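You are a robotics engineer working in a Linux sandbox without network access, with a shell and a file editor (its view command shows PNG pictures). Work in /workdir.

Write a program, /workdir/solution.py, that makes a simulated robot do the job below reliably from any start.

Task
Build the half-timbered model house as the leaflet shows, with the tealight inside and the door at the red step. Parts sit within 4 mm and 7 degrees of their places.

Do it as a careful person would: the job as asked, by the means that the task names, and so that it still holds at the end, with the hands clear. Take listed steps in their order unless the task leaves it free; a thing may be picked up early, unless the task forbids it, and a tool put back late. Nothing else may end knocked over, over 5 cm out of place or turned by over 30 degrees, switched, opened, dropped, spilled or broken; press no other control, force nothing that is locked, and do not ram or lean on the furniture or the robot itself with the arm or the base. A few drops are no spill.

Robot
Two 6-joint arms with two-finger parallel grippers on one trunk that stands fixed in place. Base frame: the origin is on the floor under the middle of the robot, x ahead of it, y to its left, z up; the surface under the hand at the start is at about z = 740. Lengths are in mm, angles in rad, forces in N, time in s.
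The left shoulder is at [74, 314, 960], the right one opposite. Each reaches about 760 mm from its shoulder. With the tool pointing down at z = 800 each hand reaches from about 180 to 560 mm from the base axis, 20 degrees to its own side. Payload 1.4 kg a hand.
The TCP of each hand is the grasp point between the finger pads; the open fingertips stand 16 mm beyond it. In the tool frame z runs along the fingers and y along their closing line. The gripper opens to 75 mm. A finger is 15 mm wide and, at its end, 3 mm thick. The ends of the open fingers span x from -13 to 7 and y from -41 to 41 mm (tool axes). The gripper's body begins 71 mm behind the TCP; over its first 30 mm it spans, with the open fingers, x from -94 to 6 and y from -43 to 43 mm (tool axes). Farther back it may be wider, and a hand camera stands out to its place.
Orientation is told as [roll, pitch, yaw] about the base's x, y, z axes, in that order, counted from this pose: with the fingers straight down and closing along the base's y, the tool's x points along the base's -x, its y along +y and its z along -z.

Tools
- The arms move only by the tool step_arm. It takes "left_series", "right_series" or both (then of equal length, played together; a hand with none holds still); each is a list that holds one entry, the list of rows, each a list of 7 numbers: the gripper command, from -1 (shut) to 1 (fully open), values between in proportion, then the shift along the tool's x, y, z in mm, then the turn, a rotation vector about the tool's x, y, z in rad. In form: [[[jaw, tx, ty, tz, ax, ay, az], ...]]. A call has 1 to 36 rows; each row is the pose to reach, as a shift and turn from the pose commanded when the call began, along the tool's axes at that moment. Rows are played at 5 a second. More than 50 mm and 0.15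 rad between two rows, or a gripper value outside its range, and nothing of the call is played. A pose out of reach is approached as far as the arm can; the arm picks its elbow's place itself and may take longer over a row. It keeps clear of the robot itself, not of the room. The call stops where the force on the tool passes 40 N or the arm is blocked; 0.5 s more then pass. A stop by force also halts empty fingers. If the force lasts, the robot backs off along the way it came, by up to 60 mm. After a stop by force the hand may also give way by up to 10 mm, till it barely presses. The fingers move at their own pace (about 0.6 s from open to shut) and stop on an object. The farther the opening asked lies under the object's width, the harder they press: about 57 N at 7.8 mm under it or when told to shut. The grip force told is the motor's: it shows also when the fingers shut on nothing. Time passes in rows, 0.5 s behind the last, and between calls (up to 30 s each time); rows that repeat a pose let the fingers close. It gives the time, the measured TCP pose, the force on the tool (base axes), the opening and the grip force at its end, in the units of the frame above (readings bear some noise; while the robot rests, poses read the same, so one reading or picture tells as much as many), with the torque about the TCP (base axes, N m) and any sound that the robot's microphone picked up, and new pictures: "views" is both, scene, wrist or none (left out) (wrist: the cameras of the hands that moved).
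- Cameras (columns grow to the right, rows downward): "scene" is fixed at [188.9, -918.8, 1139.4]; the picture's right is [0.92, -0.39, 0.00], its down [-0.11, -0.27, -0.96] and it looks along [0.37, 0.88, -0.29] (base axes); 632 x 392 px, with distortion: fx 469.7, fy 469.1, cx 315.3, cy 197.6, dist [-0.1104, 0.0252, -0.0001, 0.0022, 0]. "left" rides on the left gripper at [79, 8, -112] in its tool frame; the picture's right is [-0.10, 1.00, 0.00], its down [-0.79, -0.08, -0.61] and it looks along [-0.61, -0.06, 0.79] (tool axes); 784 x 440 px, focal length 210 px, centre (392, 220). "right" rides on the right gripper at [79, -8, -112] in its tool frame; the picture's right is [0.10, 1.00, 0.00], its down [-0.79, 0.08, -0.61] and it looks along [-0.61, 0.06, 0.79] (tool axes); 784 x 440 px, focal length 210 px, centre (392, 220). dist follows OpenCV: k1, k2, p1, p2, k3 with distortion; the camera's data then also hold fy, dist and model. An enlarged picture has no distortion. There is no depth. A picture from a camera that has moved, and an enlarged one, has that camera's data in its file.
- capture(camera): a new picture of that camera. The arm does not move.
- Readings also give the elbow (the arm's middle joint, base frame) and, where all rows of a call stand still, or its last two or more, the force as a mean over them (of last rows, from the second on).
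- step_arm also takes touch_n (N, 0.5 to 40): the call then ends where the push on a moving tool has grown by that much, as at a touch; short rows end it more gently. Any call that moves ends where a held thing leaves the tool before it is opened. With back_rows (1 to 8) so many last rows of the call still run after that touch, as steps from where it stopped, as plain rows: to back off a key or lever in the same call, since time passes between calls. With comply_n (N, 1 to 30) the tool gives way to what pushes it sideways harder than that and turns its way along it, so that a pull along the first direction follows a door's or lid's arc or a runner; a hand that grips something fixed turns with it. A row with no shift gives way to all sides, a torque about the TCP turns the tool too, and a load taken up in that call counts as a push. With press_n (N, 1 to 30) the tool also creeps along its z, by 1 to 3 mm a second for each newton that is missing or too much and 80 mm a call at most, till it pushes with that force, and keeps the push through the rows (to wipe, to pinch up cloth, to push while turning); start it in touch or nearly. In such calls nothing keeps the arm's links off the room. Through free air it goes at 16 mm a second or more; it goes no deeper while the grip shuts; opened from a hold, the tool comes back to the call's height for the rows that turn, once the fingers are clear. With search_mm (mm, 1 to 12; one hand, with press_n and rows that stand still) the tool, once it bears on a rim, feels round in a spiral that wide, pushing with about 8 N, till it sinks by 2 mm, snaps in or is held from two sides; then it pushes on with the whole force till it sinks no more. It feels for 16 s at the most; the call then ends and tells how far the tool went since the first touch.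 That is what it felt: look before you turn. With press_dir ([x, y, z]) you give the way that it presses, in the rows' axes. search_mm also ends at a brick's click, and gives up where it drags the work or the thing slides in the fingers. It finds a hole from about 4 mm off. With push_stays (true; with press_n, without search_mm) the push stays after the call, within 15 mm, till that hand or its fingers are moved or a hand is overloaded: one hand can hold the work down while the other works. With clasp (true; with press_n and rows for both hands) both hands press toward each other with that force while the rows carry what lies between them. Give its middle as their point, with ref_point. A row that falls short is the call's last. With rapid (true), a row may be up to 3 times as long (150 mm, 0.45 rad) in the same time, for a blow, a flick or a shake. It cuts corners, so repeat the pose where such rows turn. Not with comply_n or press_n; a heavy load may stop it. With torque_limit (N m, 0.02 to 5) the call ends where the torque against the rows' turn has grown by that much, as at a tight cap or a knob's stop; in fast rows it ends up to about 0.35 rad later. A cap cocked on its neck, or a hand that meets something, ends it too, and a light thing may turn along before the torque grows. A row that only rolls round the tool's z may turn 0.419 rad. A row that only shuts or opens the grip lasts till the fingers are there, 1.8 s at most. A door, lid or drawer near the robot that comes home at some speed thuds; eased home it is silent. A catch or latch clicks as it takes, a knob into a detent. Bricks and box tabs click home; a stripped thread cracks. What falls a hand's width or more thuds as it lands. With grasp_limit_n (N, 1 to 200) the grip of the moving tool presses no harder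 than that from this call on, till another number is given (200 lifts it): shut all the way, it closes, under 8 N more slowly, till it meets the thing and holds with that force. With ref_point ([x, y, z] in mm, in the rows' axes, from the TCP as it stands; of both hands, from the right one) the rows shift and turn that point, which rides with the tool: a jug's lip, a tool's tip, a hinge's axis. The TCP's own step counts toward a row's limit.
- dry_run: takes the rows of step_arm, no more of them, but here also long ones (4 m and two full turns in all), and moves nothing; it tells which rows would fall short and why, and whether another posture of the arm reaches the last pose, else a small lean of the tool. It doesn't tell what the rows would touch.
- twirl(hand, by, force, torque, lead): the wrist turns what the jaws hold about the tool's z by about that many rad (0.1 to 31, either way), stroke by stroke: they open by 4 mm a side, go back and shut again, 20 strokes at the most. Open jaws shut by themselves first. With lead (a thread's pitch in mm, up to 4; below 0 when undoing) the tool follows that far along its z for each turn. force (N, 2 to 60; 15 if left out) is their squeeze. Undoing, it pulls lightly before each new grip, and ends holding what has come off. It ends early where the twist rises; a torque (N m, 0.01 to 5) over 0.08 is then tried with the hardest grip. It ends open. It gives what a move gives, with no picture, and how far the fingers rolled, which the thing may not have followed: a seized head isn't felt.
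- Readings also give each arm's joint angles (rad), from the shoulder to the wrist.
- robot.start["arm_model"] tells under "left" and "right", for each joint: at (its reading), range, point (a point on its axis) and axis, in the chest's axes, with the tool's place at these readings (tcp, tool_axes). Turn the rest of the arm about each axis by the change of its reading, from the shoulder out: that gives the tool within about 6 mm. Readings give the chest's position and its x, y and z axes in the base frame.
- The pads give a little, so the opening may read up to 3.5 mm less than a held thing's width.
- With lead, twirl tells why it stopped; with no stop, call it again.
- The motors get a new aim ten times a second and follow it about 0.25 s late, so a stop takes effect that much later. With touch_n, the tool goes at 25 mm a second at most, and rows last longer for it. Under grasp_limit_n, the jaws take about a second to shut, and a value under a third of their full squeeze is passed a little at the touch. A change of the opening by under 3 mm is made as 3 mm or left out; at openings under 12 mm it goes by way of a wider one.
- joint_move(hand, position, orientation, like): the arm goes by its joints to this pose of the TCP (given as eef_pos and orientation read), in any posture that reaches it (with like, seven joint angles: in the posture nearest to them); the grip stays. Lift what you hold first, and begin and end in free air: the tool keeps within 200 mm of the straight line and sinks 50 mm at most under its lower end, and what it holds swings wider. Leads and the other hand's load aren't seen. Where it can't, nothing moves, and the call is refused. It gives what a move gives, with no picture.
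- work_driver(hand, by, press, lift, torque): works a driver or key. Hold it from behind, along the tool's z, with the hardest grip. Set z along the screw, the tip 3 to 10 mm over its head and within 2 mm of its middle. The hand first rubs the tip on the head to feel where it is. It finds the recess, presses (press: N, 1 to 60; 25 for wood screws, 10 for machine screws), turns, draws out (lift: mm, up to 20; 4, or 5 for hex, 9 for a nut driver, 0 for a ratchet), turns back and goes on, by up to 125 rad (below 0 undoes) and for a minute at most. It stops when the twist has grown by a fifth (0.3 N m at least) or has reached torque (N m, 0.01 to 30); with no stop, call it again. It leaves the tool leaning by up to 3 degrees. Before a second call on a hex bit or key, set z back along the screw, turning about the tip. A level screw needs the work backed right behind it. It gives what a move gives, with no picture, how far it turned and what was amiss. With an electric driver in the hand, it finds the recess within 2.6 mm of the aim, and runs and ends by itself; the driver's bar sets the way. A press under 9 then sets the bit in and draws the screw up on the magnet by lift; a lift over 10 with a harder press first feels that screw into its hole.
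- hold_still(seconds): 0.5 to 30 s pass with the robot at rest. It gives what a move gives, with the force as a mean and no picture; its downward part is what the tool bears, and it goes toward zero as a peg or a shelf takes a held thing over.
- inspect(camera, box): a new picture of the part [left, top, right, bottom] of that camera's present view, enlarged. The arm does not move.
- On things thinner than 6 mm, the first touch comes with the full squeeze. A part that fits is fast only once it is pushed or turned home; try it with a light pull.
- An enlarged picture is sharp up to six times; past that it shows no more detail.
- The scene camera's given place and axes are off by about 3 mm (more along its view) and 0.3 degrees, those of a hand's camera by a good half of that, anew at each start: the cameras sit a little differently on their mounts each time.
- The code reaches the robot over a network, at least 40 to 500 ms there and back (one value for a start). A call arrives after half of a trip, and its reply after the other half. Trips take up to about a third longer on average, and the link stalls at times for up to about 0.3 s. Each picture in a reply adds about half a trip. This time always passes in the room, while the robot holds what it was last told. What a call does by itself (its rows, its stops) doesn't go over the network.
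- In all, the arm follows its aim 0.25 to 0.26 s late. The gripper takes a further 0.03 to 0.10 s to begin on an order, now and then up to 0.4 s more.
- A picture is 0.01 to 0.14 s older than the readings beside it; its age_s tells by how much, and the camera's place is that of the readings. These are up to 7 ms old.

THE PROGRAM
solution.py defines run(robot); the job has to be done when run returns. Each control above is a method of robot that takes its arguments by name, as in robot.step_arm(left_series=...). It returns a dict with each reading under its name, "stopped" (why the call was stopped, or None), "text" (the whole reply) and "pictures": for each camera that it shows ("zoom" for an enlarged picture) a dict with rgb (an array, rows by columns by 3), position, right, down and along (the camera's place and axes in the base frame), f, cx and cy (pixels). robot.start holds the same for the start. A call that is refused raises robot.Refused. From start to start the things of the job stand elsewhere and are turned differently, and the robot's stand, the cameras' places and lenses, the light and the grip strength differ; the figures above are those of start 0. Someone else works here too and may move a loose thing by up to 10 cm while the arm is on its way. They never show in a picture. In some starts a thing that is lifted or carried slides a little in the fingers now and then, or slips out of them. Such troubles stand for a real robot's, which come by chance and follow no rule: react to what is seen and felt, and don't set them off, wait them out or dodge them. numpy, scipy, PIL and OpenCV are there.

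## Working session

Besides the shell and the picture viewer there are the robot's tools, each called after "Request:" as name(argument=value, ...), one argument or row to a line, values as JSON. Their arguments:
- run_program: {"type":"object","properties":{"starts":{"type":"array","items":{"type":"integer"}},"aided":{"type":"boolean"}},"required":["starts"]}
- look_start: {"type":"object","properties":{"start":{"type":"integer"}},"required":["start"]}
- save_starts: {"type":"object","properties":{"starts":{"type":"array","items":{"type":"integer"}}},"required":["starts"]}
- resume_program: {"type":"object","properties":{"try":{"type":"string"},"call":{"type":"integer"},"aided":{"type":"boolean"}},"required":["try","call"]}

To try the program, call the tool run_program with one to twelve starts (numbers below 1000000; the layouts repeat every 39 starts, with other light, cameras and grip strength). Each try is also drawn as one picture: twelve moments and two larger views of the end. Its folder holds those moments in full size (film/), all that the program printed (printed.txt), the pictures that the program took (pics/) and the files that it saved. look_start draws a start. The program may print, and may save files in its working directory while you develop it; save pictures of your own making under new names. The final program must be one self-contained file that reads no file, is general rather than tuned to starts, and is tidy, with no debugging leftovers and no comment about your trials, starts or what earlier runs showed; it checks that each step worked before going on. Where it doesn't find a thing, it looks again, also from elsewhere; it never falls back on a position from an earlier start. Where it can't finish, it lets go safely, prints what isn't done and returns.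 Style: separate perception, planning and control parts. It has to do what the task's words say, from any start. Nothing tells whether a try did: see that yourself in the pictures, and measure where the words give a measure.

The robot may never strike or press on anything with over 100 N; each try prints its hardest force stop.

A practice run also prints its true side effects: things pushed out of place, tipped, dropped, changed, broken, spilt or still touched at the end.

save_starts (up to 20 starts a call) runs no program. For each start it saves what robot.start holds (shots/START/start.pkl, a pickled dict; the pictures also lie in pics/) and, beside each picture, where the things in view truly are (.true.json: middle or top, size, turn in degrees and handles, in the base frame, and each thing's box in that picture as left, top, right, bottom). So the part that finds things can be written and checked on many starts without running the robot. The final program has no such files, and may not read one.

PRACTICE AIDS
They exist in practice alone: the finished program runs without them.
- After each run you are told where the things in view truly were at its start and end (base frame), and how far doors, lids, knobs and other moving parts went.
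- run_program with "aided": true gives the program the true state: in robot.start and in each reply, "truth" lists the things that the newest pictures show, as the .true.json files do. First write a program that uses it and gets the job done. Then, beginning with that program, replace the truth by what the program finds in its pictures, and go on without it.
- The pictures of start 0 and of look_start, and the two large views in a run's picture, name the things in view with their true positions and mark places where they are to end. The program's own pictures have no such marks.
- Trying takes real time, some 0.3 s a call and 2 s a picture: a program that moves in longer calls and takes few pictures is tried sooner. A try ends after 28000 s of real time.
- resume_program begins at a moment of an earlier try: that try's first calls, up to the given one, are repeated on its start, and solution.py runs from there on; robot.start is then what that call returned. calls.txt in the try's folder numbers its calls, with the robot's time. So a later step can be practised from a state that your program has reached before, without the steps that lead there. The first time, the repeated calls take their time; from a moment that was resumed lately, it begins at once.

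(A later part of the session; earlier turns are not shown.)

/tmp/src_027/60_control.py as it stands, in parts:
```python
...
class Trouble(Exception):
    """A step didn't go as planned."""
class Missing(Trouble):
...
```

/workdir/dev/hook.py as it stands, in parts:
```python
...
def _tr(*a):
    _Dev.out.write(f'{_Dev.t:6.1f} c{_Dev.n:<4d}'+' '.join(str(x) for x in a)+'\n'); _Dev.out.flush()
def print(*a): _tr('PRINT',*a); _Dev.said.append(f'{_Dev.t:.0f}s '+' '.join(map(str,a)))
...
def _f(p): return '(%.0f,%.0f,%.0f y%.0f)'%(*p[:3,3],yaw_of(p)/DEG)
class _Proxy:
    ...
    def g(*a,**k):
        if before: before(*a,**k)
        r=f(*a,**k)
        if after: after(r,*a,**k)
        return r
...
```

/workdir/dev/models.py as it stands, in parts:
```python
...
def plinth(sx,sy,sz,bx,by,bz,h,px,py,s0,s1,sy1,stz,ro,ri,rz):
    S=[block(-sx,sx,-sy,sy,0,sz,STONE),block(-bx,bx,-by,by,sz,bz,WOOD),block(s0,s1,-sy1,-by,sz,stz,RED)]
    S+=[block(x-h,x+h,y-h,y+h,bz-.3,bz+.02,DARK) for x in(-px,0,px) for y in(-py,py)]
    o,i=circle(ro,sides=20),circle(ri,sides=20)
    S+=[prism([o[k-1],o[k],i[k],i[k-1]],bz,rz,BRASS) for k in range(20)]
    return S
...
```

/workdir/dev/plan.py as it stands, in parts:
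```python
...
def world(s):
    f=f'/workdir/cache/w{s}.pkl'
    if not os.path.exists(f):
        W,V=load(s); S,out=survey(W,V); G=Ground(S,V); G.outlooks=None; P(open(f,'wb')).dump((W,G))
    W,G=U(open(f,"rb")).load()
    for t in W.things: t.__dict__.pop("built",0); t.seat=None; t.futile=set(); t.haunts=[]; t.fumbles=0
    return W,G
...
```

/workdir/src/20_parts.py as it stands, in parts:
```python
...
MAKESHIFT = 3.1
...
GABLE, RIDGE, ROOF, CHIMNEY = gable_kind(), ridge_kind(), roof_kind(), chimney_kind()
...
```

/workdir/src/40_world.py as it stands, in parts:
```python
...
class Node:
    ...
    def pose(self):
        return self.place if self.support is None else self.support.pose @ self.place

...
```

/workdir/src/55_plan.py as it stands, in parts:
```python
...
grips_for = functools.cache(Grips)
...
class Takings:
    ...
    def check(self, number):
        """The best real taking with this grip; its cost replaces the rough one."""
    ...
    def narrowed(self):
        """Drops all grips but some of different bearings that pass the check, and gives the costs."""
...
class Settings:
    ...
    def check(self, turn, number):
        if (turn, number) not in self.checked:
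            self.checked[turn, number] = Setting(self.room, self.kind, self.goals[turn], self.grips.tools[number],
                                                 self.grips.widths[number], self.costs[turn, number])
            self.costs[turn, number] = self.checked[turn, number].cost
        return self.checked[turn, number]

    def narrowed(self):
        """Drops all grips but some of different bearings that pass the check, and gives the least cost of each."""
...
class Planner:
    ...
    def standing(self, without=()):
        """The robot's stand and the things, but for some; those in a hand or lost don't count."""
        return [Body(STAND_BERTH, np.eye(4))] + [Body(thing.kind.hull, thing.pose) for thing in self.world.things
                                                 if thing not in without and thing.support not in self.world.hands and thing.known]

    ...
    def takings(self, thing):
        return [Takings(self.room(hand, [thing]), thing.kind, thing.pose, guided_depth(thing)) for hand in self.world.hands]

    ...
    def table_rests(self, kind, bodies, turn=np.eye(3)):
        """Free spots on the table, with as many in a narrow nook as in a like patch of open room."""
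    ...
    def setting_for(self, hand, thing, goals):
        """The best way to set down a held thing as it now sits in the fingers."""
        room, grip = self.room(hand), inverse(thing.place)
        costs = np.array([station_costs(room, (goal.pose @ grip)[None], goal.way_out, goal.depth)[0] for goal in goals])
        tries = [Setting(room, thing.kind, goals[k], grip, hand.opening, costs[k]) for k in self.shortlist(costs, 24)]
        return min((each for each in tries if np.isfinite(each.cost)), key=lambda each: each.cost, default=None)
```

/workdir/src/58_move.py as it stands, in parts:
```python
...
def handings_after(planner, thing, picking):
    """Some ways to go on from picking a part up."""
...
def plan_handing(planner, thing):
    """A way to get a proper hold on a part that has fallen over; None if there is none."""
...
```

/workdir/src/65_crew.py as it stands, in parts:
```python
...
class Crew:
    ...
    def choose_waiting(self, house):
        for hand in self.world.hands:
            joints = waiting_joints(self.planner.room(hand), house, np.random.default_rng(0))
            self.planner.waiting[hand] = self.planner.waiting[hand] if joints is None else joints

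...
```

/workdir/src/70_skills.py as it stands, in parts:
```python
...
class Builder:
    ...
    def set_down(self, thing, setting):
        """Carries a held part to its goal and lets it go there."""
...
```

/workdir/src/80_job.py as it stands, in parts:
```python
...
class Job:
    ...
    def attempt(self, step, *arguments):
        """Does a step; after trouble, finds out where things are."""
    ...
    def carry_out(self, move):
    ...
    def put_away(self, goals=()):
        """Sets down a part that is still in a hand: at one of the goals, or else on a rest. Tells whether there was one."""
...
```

```bash
cd /workdir && cat build.sh && sed -n 1,200p dev/mock.py | tail -n 60
```

```text
#!/bin/bash
# ./build.sh [extra dev files...]  -> solution.py
cd /workdir; : > solution.py; first=1
for f in src/*.py "$@"; do [ $first = 1 ] || printf '\n\n' >> solution.py; first=0; cat $f >> solution.py; done
python3 -m py_compile solution.py
                    Dv=D[lo[1]:hi[1],lo[0]:hi[0]]; m&=inv>Dv; Dv[m]=inv[m]
                    im[lo[1]:hi[1],lo[0]:hi[0]][m]=np.array(list(COLOURS.values())[so.colour])*(.78+.25*(p[:3,:3]@pl[:3])@[.4,.25,.88])
        told=forward(h.read_joints,h.side)@s.mount[n]
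        return dict(rgb=cv2.resize(im,(784,440),interpolation=cv2.INTER_AREA),f=f,cx=c[0],cy=c[1],position=told[:3,3],right=told[:3,0],down=told[:3,1],along=told[:3,2])
    def inspect(s,camera,box): s.t+=.4; return dict(pictures=dict(zoom=s.render(camera,np.array(box,float))),text='',stopped=None)
    def hold_still(s,seconds): s.t+=seconds; return s.reply()
    def joint_move(s,hand,position,orientation,like=None):
        s.cmd[hand]=pose(position,Rotation.from_euler('xyz',orientation).as_matrix()@FINGERS_DOWN); s.t+=1; return s.reply()
    def seats(s,t):
        out=[(s.plinth,pl@tu) for st in LEAFLET for k,pl in st if k is t.kind for tu in k.turns]
        return out+[(r,pl@pose(rotation=rot_z(a*np.pi/2))) for r in s.things for k,pl in RACKED.get(r.kind,()) if k.depth==t.kind.depth for a in range(4)]
    def let_go(s,n,rest=None):
        t=s.held.pop(n); T=t.pose
        for sup,pl in s.seats(t) if rest is None else ():
            d,a=gap(T,sup.pose@pl)
            if d<9 and a<20*DEG: t.support,t.place=sup,pl; return
        t.support,t.place=None,T if rest is None and T[2,2]<.9 else flat_pose(*T[:2,3],0,yaw_of(T))@(pose((0,0,TABLE_Z+t.kind.stand)) if rest is None else rest)
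    def step_arm(s,**k):
        n='left' if 'left_series' in k else 'right'; h=s.h[n]; rows=np.array(k[n+'_series'][0]); assert len(rows)<=36; last=c0=s.cmd[n]
        for r in rows:
            T=c0@twist_pose(r[1:]); d,a=gap(last,T); assert d<=50 and a<=.15 and abs(r[0])<=1,(d,a,r); last=T
        s.cmd[n]=T; h.read_joints=joints_for(T,h.side)+s.rng.normal(size=6)*.0007; h.read_joints-=push_lead(h.read_joints,h.side,UP*(.3+(s.held[n].kind.weight if n in s.held else 0))); h.update(); s.t+=.8+.2*len(rows); want=(rows[-1,0]+1)*37.5
        if n in s.held:
            t=s.held[n]; s.moves+=1
            if want>h.opening: s.let_go(n); h.opening=want
            else:
                ev=s.events.get(f'g{s.grabs}m{s.moves}')
                if ev=='slide': t.place=pose((0,0,PAD))@twist_pose(np.array([2,0,3,0,.12,0]))@pose((0,0,-PAD))@t.place
                if ev=='drop':
                    R=[t.kind.lying(r,TABLE_Z) for r in t.kind.falls] or [None]
                    s.let_go(n,R[s.rng.integers(len(R))]); t.place=next(p for k in range(999) if clearance([(t.kind.hull,np.eye(4))],(p:=shifted(t.place,np.r_[s.rng.normal(size=2)*k*2,0]))[None],[Body(o.kind.hull,o.pose) for o in s.things if o is not t])>8 and 230<p[0,3]<650); h.opening=0; return s.reply('the held thing left the tool')
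                low=max([-(inverse(sup.pose@pl)@t.pose)[2,3] for sup,pl in s.seats(t) if gap(t.pose,sup.pose@pl)[0]<40 and gap(t.pose,sup.pose@pl)[1]<.4]+[TABLE_Z-corners_of(t)[:,2].min()])
                if low>0:
                    nr=t.pose[:3,2] if t.pose[2,2]>.5 else UP; Jn=tool_jacobian(h.joints,h.side).T@np.r_[nr,np.cross(t.pose[:3,3]-h.pose[:3,3],nr)]; h.read_joints=h.read_joints+Jn/STIFFNESS*low/(Jn@(Jn/STIFFNESS)); h.update()
        elif want<1 and h.opening>1:
            h.opening=0; best=None
            for t in s.things:
                T=inverse(h.pose)@t.pose
                if np.linalg.norm(T[:3,3])>130: continue
                for pt,ang,w,_ in list(t.kind.holds)+[(np.array(p)@np.round(t.kind.falls[0]),np.array([np.cos(a),np.sin(a),0])@np.round(t.kind.falls[0]),w,c) for p,a,w,c in t.kind.fallen_holds]:
                    d=apply(T,pt)-(0,0,PAD); ax=np.array([0,1.,0]) if ang is None else T[:3,:3]@(ang if np.ndim(ang) else [np.cos(ang),np.sin(ang),0])
                    c=np.linalg.norm(d)+8*(1-abs(ax[1]))
                    if c<12 and (best is None or c<best[0]): best=c,t,T,d,ax*np.sign(ax[1]),w
            if best:
                c,t,T,d,ax,w=best; s.held={k:v for k,v in s.held.items() if v is not t}; cr=np.cross(ax,[0,1,0]); t.support=h; t.place=shifted(turned_about(T,d+(0,0,PAD),rot_exp(unit(cr)*np.arcsin(np.linalg.norm(cr)))),(0,-d[1],0)); s.held[n]=t; h.opening=w-1.5; s.grabs+=1; s.moves=0
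                ev=s.events.get(f'g{s.grabs}')
                if ev: o=s.things[int(ev)]; o.place=shifted(turned_about(o.place,o.place[:3,3],rot_z(.3)),(-30,45,0))
        else: h.opening=want
        return s.reply()
TOP=Shape([block(150,990,-620,730,700,740,TABLE)])
if __name__=='__main__':
    exec(open('/workdir/dev/hook.py').read()); _Dev.snap='snap' in sys.argv
    n=int(sys.argv[1]); os.makedirs(f'/workdir/mock/{n}',exist_ok=True); os.chdir(f'/workdir/mock/{n}')
    m=Mock(n,dict(a.split('=') for a in sys.argv[2:] if '=' in a))
    _wrap(Builder,'shove',before=lambda b,s:setattr(m,'shoving',s))
    def _pushed(*a):
        t=min((t for t in m.things if t.kind is m.shoving.thing.kind),key=lambda t:gap(t.pose,m.shoving.thing.pose)[0]); P=m.shoving.thing.pose; t.place=P@twist_pose(pose_twist(m.shoving.path[-1])*(1+.1*m.rng.normal(size=6)))@inverse(P)@t.place; t.place=flat_pose(*t.place[:2,3],TABLE_Z+t.kind.stand,yaw_of(t.place))
    _wrap(Arm,'push',after=_pushed)
    run(m)
    _bi.print('truly on plinth:',sum(t.support is m.plinth for t in m.things))
```

```bash
cd /workdir && cat > dev/handtest.py <<'EOF'
# ---------------- development only: lay a part down gently (by a hand-over), then recover it ----------------
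def _lay_flat(job,kind):
    P=job.planner; g=grips_for(kind); keep=g.usual
    best=None
    g.usual=g.makeshift&np.isin(g.widths,(12,28))&(g.costs<MAKESHIFT+.2)
    try:
        for thing in [t for t in job.world.things if t.kind is kind and t.known and t.pose[2,2]>.9]:
            picks=[e.check(n) for e in P.takings(thing) for n in np.flatnonzero(np.isfinite(e.narrowed())&keep)]
            for p in sorted(picks,key=lambda e:e.cost)[:4]:
                for h in handings_after(P,thing,p):
                    if h.cost<(best.cost if best else np.inf): best=h
    finally: g.usual=keep
    if not best: raise Trouble('test: no first handing')
    job.carry_out(best); thing=best.thing
    rests=[r for turn in kind.turns for r in P.table_rests(kind,P.standing(),kind.falls[0]@turn[:3,:3])]
    s=P.setting_for(best.hand,thing,rests)
    if not s: raise Trouble('test: no lying rest')
    job.set_down(thing,s)
    return thing
def _recover(job,thing):
    if job.put_away(): return
    if not thing.known: raise Missing(thing)
    m=plan_handing(job.planner,thing)
    if not m: raise Trouble('test: no handing')
    job.carry_out(m)
def _build(job):
    job.crew.choose_waiting(job.plinth.pose)
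    for kind in (GABLE,RIDGE):
        thing=job.attempt(_lay_flat,job,kind)
        if not thing: job.attempt(job.put_away); continue
        _tr('LAID',kind.name,_f(thing.pose))
        for hand in job.world.hands: job.attempt(job.crew.step_aside,hand)
        job.attempt(job.lookout.search,thing)
        for _ in range(5):
            if thing.support is None and thing.known and thing.pose[2,2]>.9: print('recovered',kind.name); break
            job.attempt(_recover,job,thing)
Job.build=_build
EOF
sed -i "s#exec(open('/workdir/dev/hook.py').read()); _Dev.snap='snap' in sys.argv#exec(open('/workdir/dev/hook.py').read()); _Dev.snap='snap' in sys.argv\n    for a in sys.argv[2:]:\n        if a.endswith('.py'): exec(open('/workdir/dev/'+a).read())#" dev/mock.py
timeout 550 python3 dev/mock.py 1 handtest.py 2>&1 | tail -n 5; grep -E "SHOVE|TAKE|SET|PRINT|SEARCH|FOUND|STOPPED|DONE|LAID|Error|line" mock/1/trace.txt | cut -c1-150 | uniq -f2
```

```text
built 0 t 184 pics 24 cpu 41 re it was. | 132s Setback: test: no handing. | 180s recovered ridge beam | 184s Not built in: tealight, corner post, corner post, corner post, corner post, wall post, wall post, plaster panel, plaster panel, brick panel, brick panel, window panel, door panel, timber frame, gable, gable, ridge beam, roof half, roof half, chimney.
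truly on plinth: 0
  12.0 c10  TAKE gable right (391,-314,740 y-90) cost 0.1 lean 0 slack 0 grip [0.0 0.0 50.0] cpu 11
  26.0 c18  TAKE OVER gable left (296,21,1099 y97) cost 4.2 grip [-12.7 45.0 6.0]
  43.8 c27  PRINT Setback: the gable isn't where it was.
  43.8 c27  SET gable (472,-281,740 y-148) cost 0.1 lean 0 REST
  61.4 c35  DONE gable [-1.8 0.0 0.0][0.0 0.0 0.1]
  61.4 c35  TAKE ridge beam left (585,82,746 y88) cost 5.4 lean 30 slack 30 grip [0.0 0.0 17.0] cpu 18
  78.8 c45  TAKE OVER ridge beam right (385,68,1126 y-47) cost 9.7 grip [-55.0 3.0 8.0]
  97.2 c54  SET ridge beam (315,-502,747 y144) cost 0.1 lean 10 REST
 115.8 c62  DONE ridge beam [0.2 0.0 -0.3][0.0 0.0 0.0]
 115.8 c62  LAID ridge beam (315,-502,747 y144)
 119.6 c63  SEARCH ridge beam (315,-502,747 y144)
 131.6 c71  FOUND ridge beam (314,-501,748 y144) up [0.0 1.0 -0.0]
 131.6 c71  PRINT Setback: test: no handing.
 131.6 c71  TAKE ridge beam right (314,-501,748 y144) cost 3.2 lean 0 slack 0 grip [-55.0 3.0 8.0] cpu 38
 143.3 c79  TAKE OVER ridge beam left (324,-3,1159 y111) cost 5.0 grip [0.0 0.0 17.0]
 163.3 c88  SET ridge beam (364,-36,746 y132) cost 0.1 lean 40 REST
 179.9 c96  DONE ridge beam [-5.6 0.5 0.0][0.0 0.0 -0.1]
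 179.9 c96  PRINT recovered ridge beam
 183.9 c97  PRINT Not built in: tealight, corner post, corner post, corner post, corner post, wall post, wall post, plaster panel, plaster panel, bric
```

```bash
cd /workdir && awk '$1>=24 && $1<=46' mock/1/trace.txt | cut -c1-170 | head -n 40
```

```text
  24.2 c17    jaw 0 -> 6.5 grip None
  26.0 c18    glide miss [0.3 -0.2 0.2] w 6.5
  26.0 c18  TAKE OVER gable left (296,21,1099 y97) cost 4.2 grip [-12.7 45.0 6.0]
  29.6 c19    travel right 2 [296 21 1099] w 6.5
  32.6 c20    travel left 3 [279 142 1168] w 38.0
  32.6 c21    view left zoom 2.3
  32.6 c21      fit gable q0.94 n527 [0.2 0.9 1.2][-0.1 -0.6 -0.5]  
  32.6 c21      fit gable q0.94 n527 [0.2 0.9 1.2][-0.1 -0.6 -0.5] wide 
  35.8 c22    glide miss [0.1 -0.5 0.7] w 38.0
  35.8 c23    view left zoom 1.7
  35.8 c23      fit gable q0.92 n493 [0.6 -0.6 0.6][-0.0 0.6 0.3]  
  35.8 c23      fit gable q0.92 n493 [0.6 -0.6 0.6][-0.0 0.6 0.3] wide 
  38.8 c24    settle miss [0.2 -0.2 0.6] [-0.0 -0.2 -0.0] sag [-0.0 0.0 0.4]
  40.0 c25    jaw 0 -> 0 grip None
  41.2 c26    jaw 38 -> 38.0 grip None
  43.8 c27    glide miss [-0.2 -0.4 0.5] w 38.0
  43.8 c27  PRINT Setback: the gable isn't where it was.
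  43.8 c27  SET gable (472,-281,740 y-148) cost 0.1 lean 0 REST
```

```bash
cd /workdir && python3 - <<'EOF'
s=open('dev/mock.py').read()
s=s.replace("(np.array(p)@np.round(t.kind.falls[0]),np.array([np.cos(a),np.sin(a),0])@np.round(t.kind.falls[0]),w,c) for p,a,w,c in t.kind.fallen_holds]","(np.array(p)@np.round(t.kind.falls[0])@tu[:3,:3],np.array([np.cos(a),np.sin(a),0])@np.round(t.kind.falls[0])@tu[:3,:3],w,c) for p,a,w,c in t.kind.fallen_holds for tu in t.kind.turns]")
open('dev/mock.py','w').write(s)
EOF
timeout 550 python3 dev/mock.py 1 handtest.py 2>&1 | tail -n 1; grep -E "SHOVE|TAKE|SET|PRINT|SEARCH|FOUND|STOPPED|DONE|LAID|Error|line" mock/1/trace.txt | cut -c1-150 | uniq -f2; cat /tmp/pall_a.txt | cut -c1-160; ./build.sh dev/hook.py dev/handtest.py
```

```text
truly on plinth: 0
  12.0 c10  TAKE gable right (391,-314,740 y-90) cost 0.1 lean 0 slack 0 grip [0.0 0.0 50.0] cpu 12
  26.0 c18  TAKE OVER gable left (296,21,1099 y97) cost 4.2 grip [-12.7 45.0 6.0]
  43.6 c27  SET gable (305,37,751 y-33) cost 0.1 lean 6 REST
  60.0 c35  DONE gable [-0.1 -2.8 1.0][0.1 0.0 0.0]
  60.0 c35  LAID gable (305,34,751 y-33)
  63.4 c36  SEARCH gable (305,34,751 y-33)
  73.4 c42  FOUND gable (304,33,752 y-34) up [-1.0 -0.0 -0.1]
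  73.4 c42  TAKE gable left (304,33,752 y-34) cost 3.2 lean 5 slack 0 grip [-12.7 45.0 6.0] cpu 22
  88.4 c50  TAKE OVER gable right (390,24,1170 y-70) cost 4.0 grip [0.0 0.0 50.0]
 106.4 c59  SET gable (334,-224,740 y-75) cost 0.1 lean 0 REST
 123.4 c67  DONE gable [0.1 0.8 0.0][0.0 0.0 0.0]
 123.4 c67  PRINT recovered gable
 123.4 c67  TAKE ridge beam left (584,81,746 y88) cost 2.3 lean 40 slack 0 grip [0.0 0.0 12.0] cpu 29
 140.0 c77  TAKE OVER ridge beam right (412,-17,1087 y-85) cost 6.4 grip [-55.0 3.0 8.0]
 159.2 c86  SET ridge beam (416,-481,747 y154) cost 0.1 lean 10 REST
 176.7 c95  DONE ridge beam [0.2 0.0 -0.3][0.0 0.1 0.0]
 176.7 c95  LAID ridge beam (415,-481,747 y154)
 180.3 c96  SEARCH ridge beam (415,-481,747 y154)
 188.1 c102 FOUND ridge beam (416,-481,748 y155) up [0.0 1.0 -0.0]
 188.1 c102 TAKE ridge beam right (416,-481,748 y155) cost 3.3 lean 20 slack 0 grip [55.0 3.0 8.0] cpu 39
 198.7 c109 TAKE OVER ridge beam left (372,7,1061 y81) cost 4.8 grip [0.0 0.0 12.0]
 217.1 c118 SET ridge beam (252,610,746 y-123) cost 0.1 lean 0 REST
 236.3 c126 DONE ridge beam [-1.8 -0.6 0.0][0.0 0.0 0.1]
 236.3 c126 PRINT recovered ridge beam
 240.1 c127 PRINT Not built in: tealight, corner post, corner post, corner post, corner post, wall post, wall post, plaster panel, plaster panel, bric
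```

Request:
run_program(
  starts=[195,196,197,201],
)

```text
start 195: the program ran to its end; ended at 237 s after 107 calls; force stops 0; side effects: none; picture: runs/028_start195/film.png
truly, at the start (base frame, mm): house plinth middle [392.0, 59.0, 754.0], turned 152.0 degrees; electric tealight middle [650.0, 225.0, 756.0], turned -153.0 degrees; corner post middle [348.0, 504.0, 803.0], turned 2.0 degrees; corner post middle [400.0, 505.0, 803.0], turned -88.0 degrees; corner post middle [452.0, 507.0, 803.0], turned 2.0 degrees; corner post middle [350.0, 452.0, 803.0], turned -88.0 degrees; wall post middle [402.0, 453.0, 797.0], turned 2.0 degrees; wall post middle [454.0, 455.0, 797.0], turned -88.0 degrees; door panel middle [422.0, 366.0, 783.0], turned -100.0 degrees; window panel middle [404.0, 260.0, 783.0], turned -100.0 degrees; plaster panel middle [468.0, 359.0, 783.0], turned -100.0 degrees; plaster panel middle [450.0, 252.0, 783.0], turned -100.0 degrees; brick panel middle [513.0, 351.0, 783.0], turned -100.0 degrees; brick panel middle [495.0, 245.0, 783.0], turned -100.0 degrees; timber frame middle [444.0, -175.0, 747.0], turned -105.0 degrees; house gable middle [415.0, -346.0, 777.0], turned 125.0 degrees
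truly, at the end (base frame, mm): house plinth middle [392.0, 59.0, 754.0], turned 152.0 degrees; electric tealight middle [650.0, 225.0, 756.0], turned -153.0 degrees; corner post middle [348.0, 504.0, 803.0], turned 2.0 degrees; corner post middle [400.0, 505.0, 803.0], turned -88.0 degrees; corner post middle [452.0, 507.0, 803.0], turned 2.0 degrees; corner post middle [350.0, 452.0, 803.0], turned -88.0 degrees; wall post middle [402.0, 453.0, 797.0], turned 2.0 degrees; wall post middle [454.0, 455.0, 797.0], turned -88.0 degrees; door panel middle [422.0, 366.0, 783.0], turned -100.0 degrees; window panel middle [404.0, 260.0, 783.0], turned -100.0 degrees; plaster panel middle [468.0, 359.0, 783.0], turned -100.0 degrees; plaster panel middle [450.0, 252.0, 783.0], turned -100.0 degrees; brick panel middle [513.0, 351.0, 783.0], turned -100.0 degrees; brick panel middle [495.0, 245.0, 783.0], turned -100.0 degrees; timber frame middle [444.0, -175.0, 747.0], turned -105.0 degrees; house gable middle [252.0, -191.0, 777.0], turned 163.0 degrees
built 0 t 237 pics 27 cpu 43 ing. | 230s Setback: test: no handing. | 230s Setback: test: no handing. | 237s Not built in: tealight, corner post, corner post, corner post, corner post, wall post, wall post, plaster panel, plaster panel, brick panel, brick panel, window panel, door panel, timber frame, gable, gable, ridge beam, roof half, roof half, chimney.

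start 196: the program ran to its end; ended at 222 s after 83 calls; force stops 0; side effects: none; picture: runs/028_start196/film.png
truly, at the start (base frame, mm): house plinth middle [468.0, 72.0, 754.0], turned -84.0 degrees; electric tealight middle [673.0, 76.0, 756.0], turned -119.0 degrees; corner post middle [361.0, 526.0, 803.0], turned -1.0 degrees; corner post middle [413.0, 525.0, 803.0], turned -91.0 degrees; corner post middle [465.0, 525.0, 803.0], turned -1.0 degrees; corner post middle [360.0, 474.0, 803.0], turned -91.0 degrees; wall post middle [412.0, 473.0, 797.0], turned -1.0 degrees; wall post middle [464.0, 473.0, 797.0], turned -91.0 degrees; door panel middle [373.0, 369.0, 783.0], turned -96.0 degrees; window panel middle [363.0, 262.0, 783.0], turned -96.0 degrees; plaster panel middle [419.0, 365.0, 783.0], turned -96.0 degrees; plaster panel middle [408.0, 257.0, 783.0], turned -96.0 degrees; brick panel middle [465.0, 360.0, 783.0], turned -96.0 degrees; brick panel middle [454.0, 253.0, 783.0], turned -96.0 degrees; timber frame middle [268.0, -121.0, 747.0], turned -6.0 degrees; house gable middle [387.0, -313.0, 777.0], turned 90.0 degrees
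truly, at the end (base frame, mm): house plinth middle [468.0, 72.0, 754.0], turned -84.0 degrees; electric tealight middle [673.0, 76.0, 756.0], turned -119.0 degrees; corner post middle [361.0, 526.0, 803.0], turned -1.0 degrees; corner post middle [413.0, 525.0, 803.0], turned -91.0 degrees; corner post middle [465.0, 525.0, 803.0], turned -1.0 degrees; corner post middle [360.0, 474.0, 803.0], turned -91.0 degrees; wall post middle [412.0, 473.0, 797.0], turned -1.0 degrees; wall post middle [464.0, 473.0, 797.0], turned -91.0 degrees; door panel middle [373.0, 369.0, 783.0], turned -96.0 degrees; window panel middle [363.0, 262.0, 783.0], turned -96.0 degrees; plaster panel middle [419.0, 365.0, 783.0], turned -96.0 degrees; plaster panel middle [408.0, 257.0, 783.0], turned -96.0 degrees; brick panel middle [465.0, 360.0, 783.0], turned -96.0 degrees; brick panel middle [454.0, 253.0, 783.0], turned -96.0 degrees; timber frame middle [268.0, -121.0, 747.0], turned -6.0 degrees; house gable middle [484.0, -58.0, 757.0], turned 109.0 degrees
built 0 t 222 pics 23 cpu 65 here is no way to set the gable down. | 111s right arm has no clear way. | 222s Not built in: tealight, corner post, corner post, corner post, corner post, wall post, wall post, plaster panel, plaster panel, brick panel, brick panel, window panel, door panel, timber frame, gable, gable, ridge beam, roof half, roof half, chimney.

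start 197: the program ran to its end; ended at 90 s after 29 calls; force stops 0; side effects: house gable is still touched; picture: runs/028_start197/film.png
truly, at the start (base frame, mm): house plinth middle [451.0, 59.0, 754.0], turned -31.0 degrees; electric tealight middle [651.0, 208.0, 756.0], turned -125.0 degrees; corner post middle [443.0, 518.0, 803.0], turned -3.0 degrees; corner post middle [495.0, 515.0, 803.0], turned -93.0 degrees; corner post middle [547.0, 513.0, 803.0], turned -3.0 degrees; corner post middle [440.0, 466.0, 803.0], turned -93.0 degrees; wall post middle [492.0, 463.0, 797.0], turned -3.0 degrees; wall post middle [544.0, 461.0, 797.0], turned -93.0 degrees; door panel middle [455.0, 362.0, 783.0], turned -86.0 degrees; window panel middle [462.0, 254.0, 783.0], turned -86.0 degrees; plaster panel middle [501.0, 365.0, 783.0], turned -86.0 degrees; plaster panel middle [508.0, 257.0, 783.0], turned -86.0 degrees; brick panel middle [547.0, 368.0, 783.0], turned -86.0 degrees; brick panel middle [554.0, 260.0, 783.0], turned -86.0 degrees; timber frame middle [477.0, -200.0, 747.0], turned -126.0 degrees; house gable middle [435.0, -397.0, 777.0], turned -106.0 degrees
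truly, at the end (base frame, mm): house plinth middle [451.0, 59.0, 754.0], turned -31.0 degrees; electric tealight middle [651.0, 208.0, 756.0], turned -125.0 degrees; corner post middle [443.0, 518.0, 803.0], turned -3.0 degrees; corner post middle [495.0, 515.0, 803.0], turned -93.0 degrees; corner post middle [547.0, 513.0, 803.0], turned -3.0 degrees; corner post middle [440.0, 466.0, 803.0], turned -93.0 degrees; wall post middle [492.0, 463.0, 797.0], turned -3.0 degrees; wall post middle [544.0, 461.0, 797.0], turned -93.0 degrees; door panel middle [455.0, 362.0, 783.0], turned -86.0 degrees; window panel middle [462.0, 254.0, 783.0], turned -86.0 degrees; plaster panel middle [501.0, 365.0, 783.0], turned -86.0 degrees; plaster panel middle [508.0, 257.0, 783.0], turned -86.0 degrees; brick panel middle [547.0, 368.0, 783.0], turned -86.0 degrees; brick panel middle [554.0, 260.0, 783.0], turned -86.0 degrees; timber frame middle [477.0, -200.0, 747.0], turned -126.0 degrees; house gable middle [305.0, 37.0, 1093.0], turned -49.0 degrees
built 0 t 90 pics 8 cpu 35 : there is no way to set the gable down. | 67s left arm has no clear way. | 90s Not built in: tealight, corner post, corner post, corner post, corner post, wall post, wall post, plaster panel, plaster panel, brick panel, brick panel, window panel, door panel, timber frame, gable, gable, ridge beam, roof half, roof half, chimney.

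start 201: the program ran to its end; ended at 231 s after 99 calls; force stops 0; side effects: house ridge is still touched; picture: runs/028_start201/film.png
truly, at the start (base frame, mm): house plinth middle [436.0, 19.0, 754.0], turned -95.0 degrees; electric tealight middle [681.0, 3.0, 756.0], turned -149.0 degrees; corner post middle [323.0, 472.0, 803.0], turned -4.0 degrees; corner post middle [374.0, 469.0, 803.0], turned -94.0 degrees; corner post middle [426.0, 465.0, 803.0], turned -4.0 degrees; corner post middle [319.0, 421.0, 803.0], turned -94.0 degrees; wall post middle [371.0, 417.0, 797.0], turned -4.0 degrees; wall post middle [422.0, 413.0, 797.0], turned -94.0 degrees; door panel middle [430.0, 317.0, 783.0], turned -88.0 degrees; window panel middle [434.0, 209.0, 783.0], turned -88.0 degrees; plaster panel middle [476.0, 319.0, 783.0], turned -88.0 degrees; plaster panel middle [480.0, 211.0, 783.0], turned -88.0 degrees; brick panel middle [522.0, 321.0, 783.0], turned -88.0 degrees; brick panel middle [526.0, 213.0, 783.0], turned -88.0 degrees; timber frame middle [306.0, -185.0, 747.0], turned 8.0 degrees; house gable middle [358.0, -366.0, 777.0], turned 25.0 degrees
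truly, at the end (base frame, mm): house plinth middle [436.0, 19.0, 754.0], turned -95.0 degrees; electric tealight middle [681.0, 3.0, 756.0], turned -149.0 degrees; corner post middle [323.0, 472.0, 803.0], turned -4.0 degrees; corner post middle [374.0, 469.0, 803.0], turned -94.0 degrees; corner post middle [426.0, 465.0, 803.0], turned -4.0 degrees; corner post middle [319.0, 421.0, 803.0], turned -94.0 degrees; wall post middle [371.0, 417.0, 797.0], turned -4.0 degrees; wall post middle [422.0, 413.0, 797.0], turned -94.0 degrees; door panel middle [430.0, 317.0, 783.0], turned -88.0 degrees; window panel middle [434.0, 209.0, 783.0], turned -88.0 degrees; plaster panel middle [476.0, 319.0, 783.0], turned -88.0 degrees; plaster panel middle [480.0, 211.0, 783.0], turned -88.0 degrees; brick panel middle [522.0, 321.0, 783.0], turned -88.0 degrees; brick panel middle [526.0, 213.0, 783.0], turned -88.0 degrees; timber frame middle [306.0, -185.0, 747.0], turned 8.0 degrees; house gable middle [358.0, -366.0, 777.0], turned 25.0 degrees
built 0 t 231 pics 23 cpu 58 e beam down. | 204s Setback: there is no way to set the ridge beam down. | 231s Not built in: tealight, corner post, corner post, corner post, corner post, wall post, wall post, plaster panel, plaster panel, brick panel, brick panel, window panel, door panel, timber frame, gable, gable, ridge beam, roof half, roof half, chimney.
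```

```bash
cd /workdir; for s in 195 196 197 201; do echo == $s; grep -E "SHOVE|TAKE|SET|PRINT|SEARCH|FOUND|STOPPED|DONE|LAID|REFUSED|DIP|SOUND" runs/028_start$s/trace.txt | cut -c1-150 | uniq -f2; done; cat /tmp/pall_a.txt /tmp/pall_b.txt | cut -c1-140
```

```text
== 195
  12.3 c10  TAKE gable right (420,-348,740 y-55) cost 0.1 lean 0 slack 0 grip [0.0 0.0 50.0] cpu 19
  43.9 c18  TAKE OVER gable left (296,21,1099 y97) cost 4.1 grip [-12.7 45.0 6.0]
  62.1 c27  SET gable (408,614,751 y-106) cost 0.1 lean 6 REST
  82.4 c36  DONE gable [0.1 1.5 -1.1][-0.1 0.0 -0.0]
  82.4 c36  LAID gable (410,615,751 y-106)
  86.2 c37  SEARCH gable (410,615,751 y-106)
  95.3 c43  FOUND gable (410,613,751 y-106) up [-1.0 -0.0 -0.1]
  95.3 c43  TAKE gable left (410,613,751 y-106) cost 3.2 lean 5 slack 0 grip [-12.7 -45.0 6.0] cpu 27
 111.6 c52  TAKE OVER gable right (354,70,1082 y-90) cost 5.7 grip [0.0 0.0 58.0]
 130.1 c61  SET gable (263,-187,740 y-16) cost 0.1 lean 30 REST
 149.5 c69  DONE gable [-1.1 -2.7 0.0][0.0 0.0 0.0]
 149.5 c69  PRINT recovered gable
 149.5 c69  TAKE ridge beam left (637,76,746 y-110) cost 6.8 lean 50 slack 45 grip [0.0 0.0 12.0] cpu 33
 171.9 c80  TAKE OVER ridge beam right (278,57,1096 y88) cost 13.7 grip [55.0 3.0 8.0]
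 192.4 c89  SET ridge beam (553,-504,747 y158) cost 0.1 lean 10 REST
 217.2 c99  DONE ridge beam [-2.2 0.0 0.4][0.0 -0.1 -0.0]
 217.2 c99  LAID ridge beam (555,-505,747 y158)
 220.5 c100 SEARCH ridge beam (555,-505,747 y158)
 229.6 c106 FOUND ridge beam (564,-509,739 y158) up [0.0 1.0 -0.1]
 229.6 c106 PRINT Setback: test: no handing.
 237.3 c107 PRINT Not built in: tealight, corner post, corner post, corner post, corner post, wall post, wall post, plaster panel, plaster panel, bric
== 196
  11.4 c10  TAKE gable right (390,-313,740 y90) cost 0.2 lean 10 slack 0 grip [0.0 0.0 50.0] cpu 15
  38.4 c18  TAKE OVER gable left (252,-24,1095 y-83) cost 6.7 grip [-12.7 45.0 6.0]
  59.7 c29  PRINT Setback: test: no lying rest.
  59.7 c29  PRINT Setback: there is no way to set the gable down.
  59.7 c29  TAKE ridge beam left (587,86,746 y88) cost 2.1 lean 50 slack 0 grip [0.0 0.0 12.0] cpu 26
  74.4 c30    ROUTE DIP 0
  78.9 c31  SOUND ['heard: thud']
  92.0 c40  TAKE OVER ridge beam right (313,55,1135 y-59) cost 6.3 grip [-55.0 3.0 8.0]
 111.1 c49  SET ridge beam (309,-441,747 y150) cost 0.1 lean 10 REST
 111.1 c49    ROUTE DIP 19
 111.1 c49    ROUTE DIP 345
 111.1 c49  PRINT Setback: the right arm has no clear way.
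 111.1 c49  SEARCH gable (319,79,1207 y-72)
 115.1 c52    ROUTE DIP 325
 202.5 c75  FOUND gable (494,-11,768 y-115) up [-0.9 -0.2 -0.3]
 202.5 c75  SET ridge beam (329,-316,747 y-179) cost 0.1 lean 10 REST
 218.2 c82  DONE ridge beam [-1.0 0.0 -0.4][-0.0 0.1 0.0]
 221.7 c83  PRINT Not built in: tealight, corner post, corner post, corner post, corner post, wall post, wall post, plaster panel, plaster panel, bric
== 197
  14.4 c10  TAKE gable right (436,-396,740 y-106) cost 0.1 lean 0 slack 0 grip [0.0 0.0 50.0] cpu 14
  43.4 c18  TAKE OVER gable left (296,21,1099 y97) cost 4.2 grip [-12.7 45.0 6.0]
  66.8 c28  PRINT Setback: test: no lying rest.
  66.8 c28  PRINT Setback: there is no way to set the gable down.
  66.8 c28  PRINT Setback: test: no first handing.
  66.8 c28  PRINT Setback: there is no way to set the gable down.
  66.8 c28    ROUTE DIP 136
  66.8 c28  PRINT Setback: the left arm has no clear way.
  89.8 c29  PRINT Not built in: tealight, corner post, corner post, corner post, corner post, wall post, wall post, plaster panel, plaster panel, bric
== 201
  11.7 c11  TAKE gable right (739,-408,740 y151) cost 7.1 lean 60 slack 45 grip [0.0 0.0 50.0] cpu 14
  42.2 c22  TAKE OVER gable left (234,-26,1038 y-54) cost 13.1 grip [-12.7 45.0 6.0]
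  62.2 c31  SET gable (261,-30,751 y-43) cost 0.1 lean 6 REST
  86.1 c41  DONE gable [-0.2 -0.6 1.7][-0.1 0.0 -0.0]
  86.1 c41  LAID gable (262,-31,751 y-42)
  90.3 c42  SEARCH gable (262,-31,751 y-42)
 110.2 c51  FOUND gable (256,-23,751 y-41) up [-1.0 0.0 -0.1]
 110.2 c51  TAKE gable left (256,-23,751 y-41) cost 3.2 lean 7 slack 0 grip [-12.7 45.0 6.0] cpu 29
 129.6 c59  TAKE OVER gable right (291,-5,1035 y40) cost 6.1 grip [0.0 0.0 50.0]
 145.2 c68  SET gable (429,-521,740 y-122) cost 0.1 lean 40 REST
 165.1 c76  DONE gable [1.1 4.6 0.0][0.0 0.0 -0.3]
 165.1 c76  PRINT recovered gable
 165.1 c76  TAKE ridge beam right (550,-53,746 y-87) cost 0.6 lean 30 slack 0 grip [0.0 0.0 12.0] cpu 38
 186.2 c87  TAKE OVER ridge beam left (277,-19,1129 y-36) cost 7.9 grip [-55.0 3.0 8.0]
 204.3 c96  PRINT Setback: test: no lying rest.
 204.3 c96  PRINT Setback: there is no way to set the ridge beam down.
 231.3 c99  PRINT Not built in: tealight, corner post, corner post, corner post, corner post, wall post, wall post, plaster panel, plaster panel, bric
0: (399,57,151)->(344,89,171) l | plL1 gaR1 riR5 21s
1: (468,72,-84)->(348,51,-11) llrll | plL1 gaR2 41s
2: (449,59,-30)->(396,93,-13) l | plL1 gaR9~45 riL7~45 ro>L1 18s
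3: (419,6,-83)->(341,47,-74) lr | plL1 gaR2 ro>R1 ro>R1 ro-s ro>L1 36s
4: (456,-27,-85)->(320,72,-94) rrl | rake(0,51s)r plL1 brL1~3 gaR8~45 riL4 81s
5: (356,12,72)->(328,-4,178) llllrrlr | plL1 gaR1 65s
6: (436,16,-95)->(301,36,-90) ll | teL4 plL1 gaR8~45 ro>L2 27s
7: (437,-89,26)->(335,-98,1) rrl | plL1 gaR3~15 36s
8: (378,-23,15)->(342,-19,3) ll | plL1 gaR0 29s
9: (432,125,-8)->(359,113,-1) l | plL1 gaR8~45 riL4~15 23s
10: (463,-90,-94)->(356,-80,-13) rrlrr | plL1 gaR1 ro-s ro-s 43s
11: (373,-45,107)->(314,71,99) rrll | plL1 gaR1 ri>R5 ro>R1 26s
12: (347,1,-107)->(329,-32,-103) l | plL1 gaR1 ro>L1 ro>R1 13s
13: (356,4,-160)->(354,-16,-170) l | plL1 gaR5~15 18s
14: (475,-27,-94)->(330,35,-14) llrrlr | plL1 gaR7~45 36s
15: (469,18,-90)->(383,24,-16) [ti][ri]llrrll | plL1 gaR1 43s
16: (377,-117,-164)->(334,-90,176) rr | plL1 gaR3 riR7~45 ro>L3 17s
17: (427,-4,99)->(370,-29,175) lrrl | plL1 gaR8~45 riR4 29s
18: (471,110,-89)->(348,158,-51) [ri]lll | plL1 gaR1 ro-s ro-s 27s
19: (315,-31,18)->(343,-45,-1) lr | plL1 gaR1 17s
20: (500,-78,-91)->(352,108,-66) rrrrl | plL1 brL1~3 brL3~3 ro>L2 ro>R1 45s
21: (264,91,-98)->(264,91,-98)  | plL1 gaR5~30 ga>R0 ro>L5~15 13s
22: (371,-99,-34)->(335,-75,-17) lrr | plL1 gaR5~30 ro>R2 ro-s ro>L4~15 27s
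23: (464,5,-92)->(343,-5,-9) [ri]llrrlr | plL1 gaR1 46s
24: (406,153,177)->(329,104,179) ll | plL1 gaR1 ro-s ro>L2 24s
25: (438,-8,-177)->(353,8,167) rl | plL1 gaR1 ri>R4 21s
26: (509,-25,-92)->(315,66,-74) [ti][ri]rrll | te-s rake(0,118s)rrr plL1 brL1~3 brL2~3 ro>R1 ro-s ro-s ro>L2 193s
27: (376,51,158)->(347,66,168) l | plL1 ga-s ro-s ro>L2 20s
28: (491,8,-96)->(337,52,-72) [ri]rlr | plL1 gaR3~15 ro>R1 ro-s 31s
29: (317,76,-94)->(327,69,-82) ll | plL1 gaR2 ro>R1 ro>L1 20s
30: (382,-65,164)->(341,-46,166) r | plL1 gaR1 riR4~15 ro>L5~15 22s
31: (461,-16,0)->(388,5,-10) r | rake(0,14s)rr plL1 gaR1 riR5~30 ro>L1 36s
32: (574,-96,-88)->(329,-62,-91) [ti]rrrrl | rake(-20,6s)rrr teR4 plL1 gaR6~30 riR7~45 ro-s ro>R2 ro-s ro>L2 48s
33: (493,11,-96)->(333,-2,-10) [ga][ri]llrl | plL1 gaR0 ro-s ro-s 86s
34: (308,-5,152)->(336,-24,-172) lll | plL1 gaR1 24s
35: (431,27,-17)->(359,25,-6) l | plL1 gaR4~15 ro-s ro>L2 ch-s 15s
36: (409,-52,172)->(339,-40,172) rr | plL1 gaR0 16s
37: (467,76,169)->(381,71,176) [ri]l | plL1 gaR1 ro-s ro>L2 22s
38: (420,106,-107)->(412,87,-155) ll | plL1 gaR5~15 ga>R0 riL7~45 17s
```

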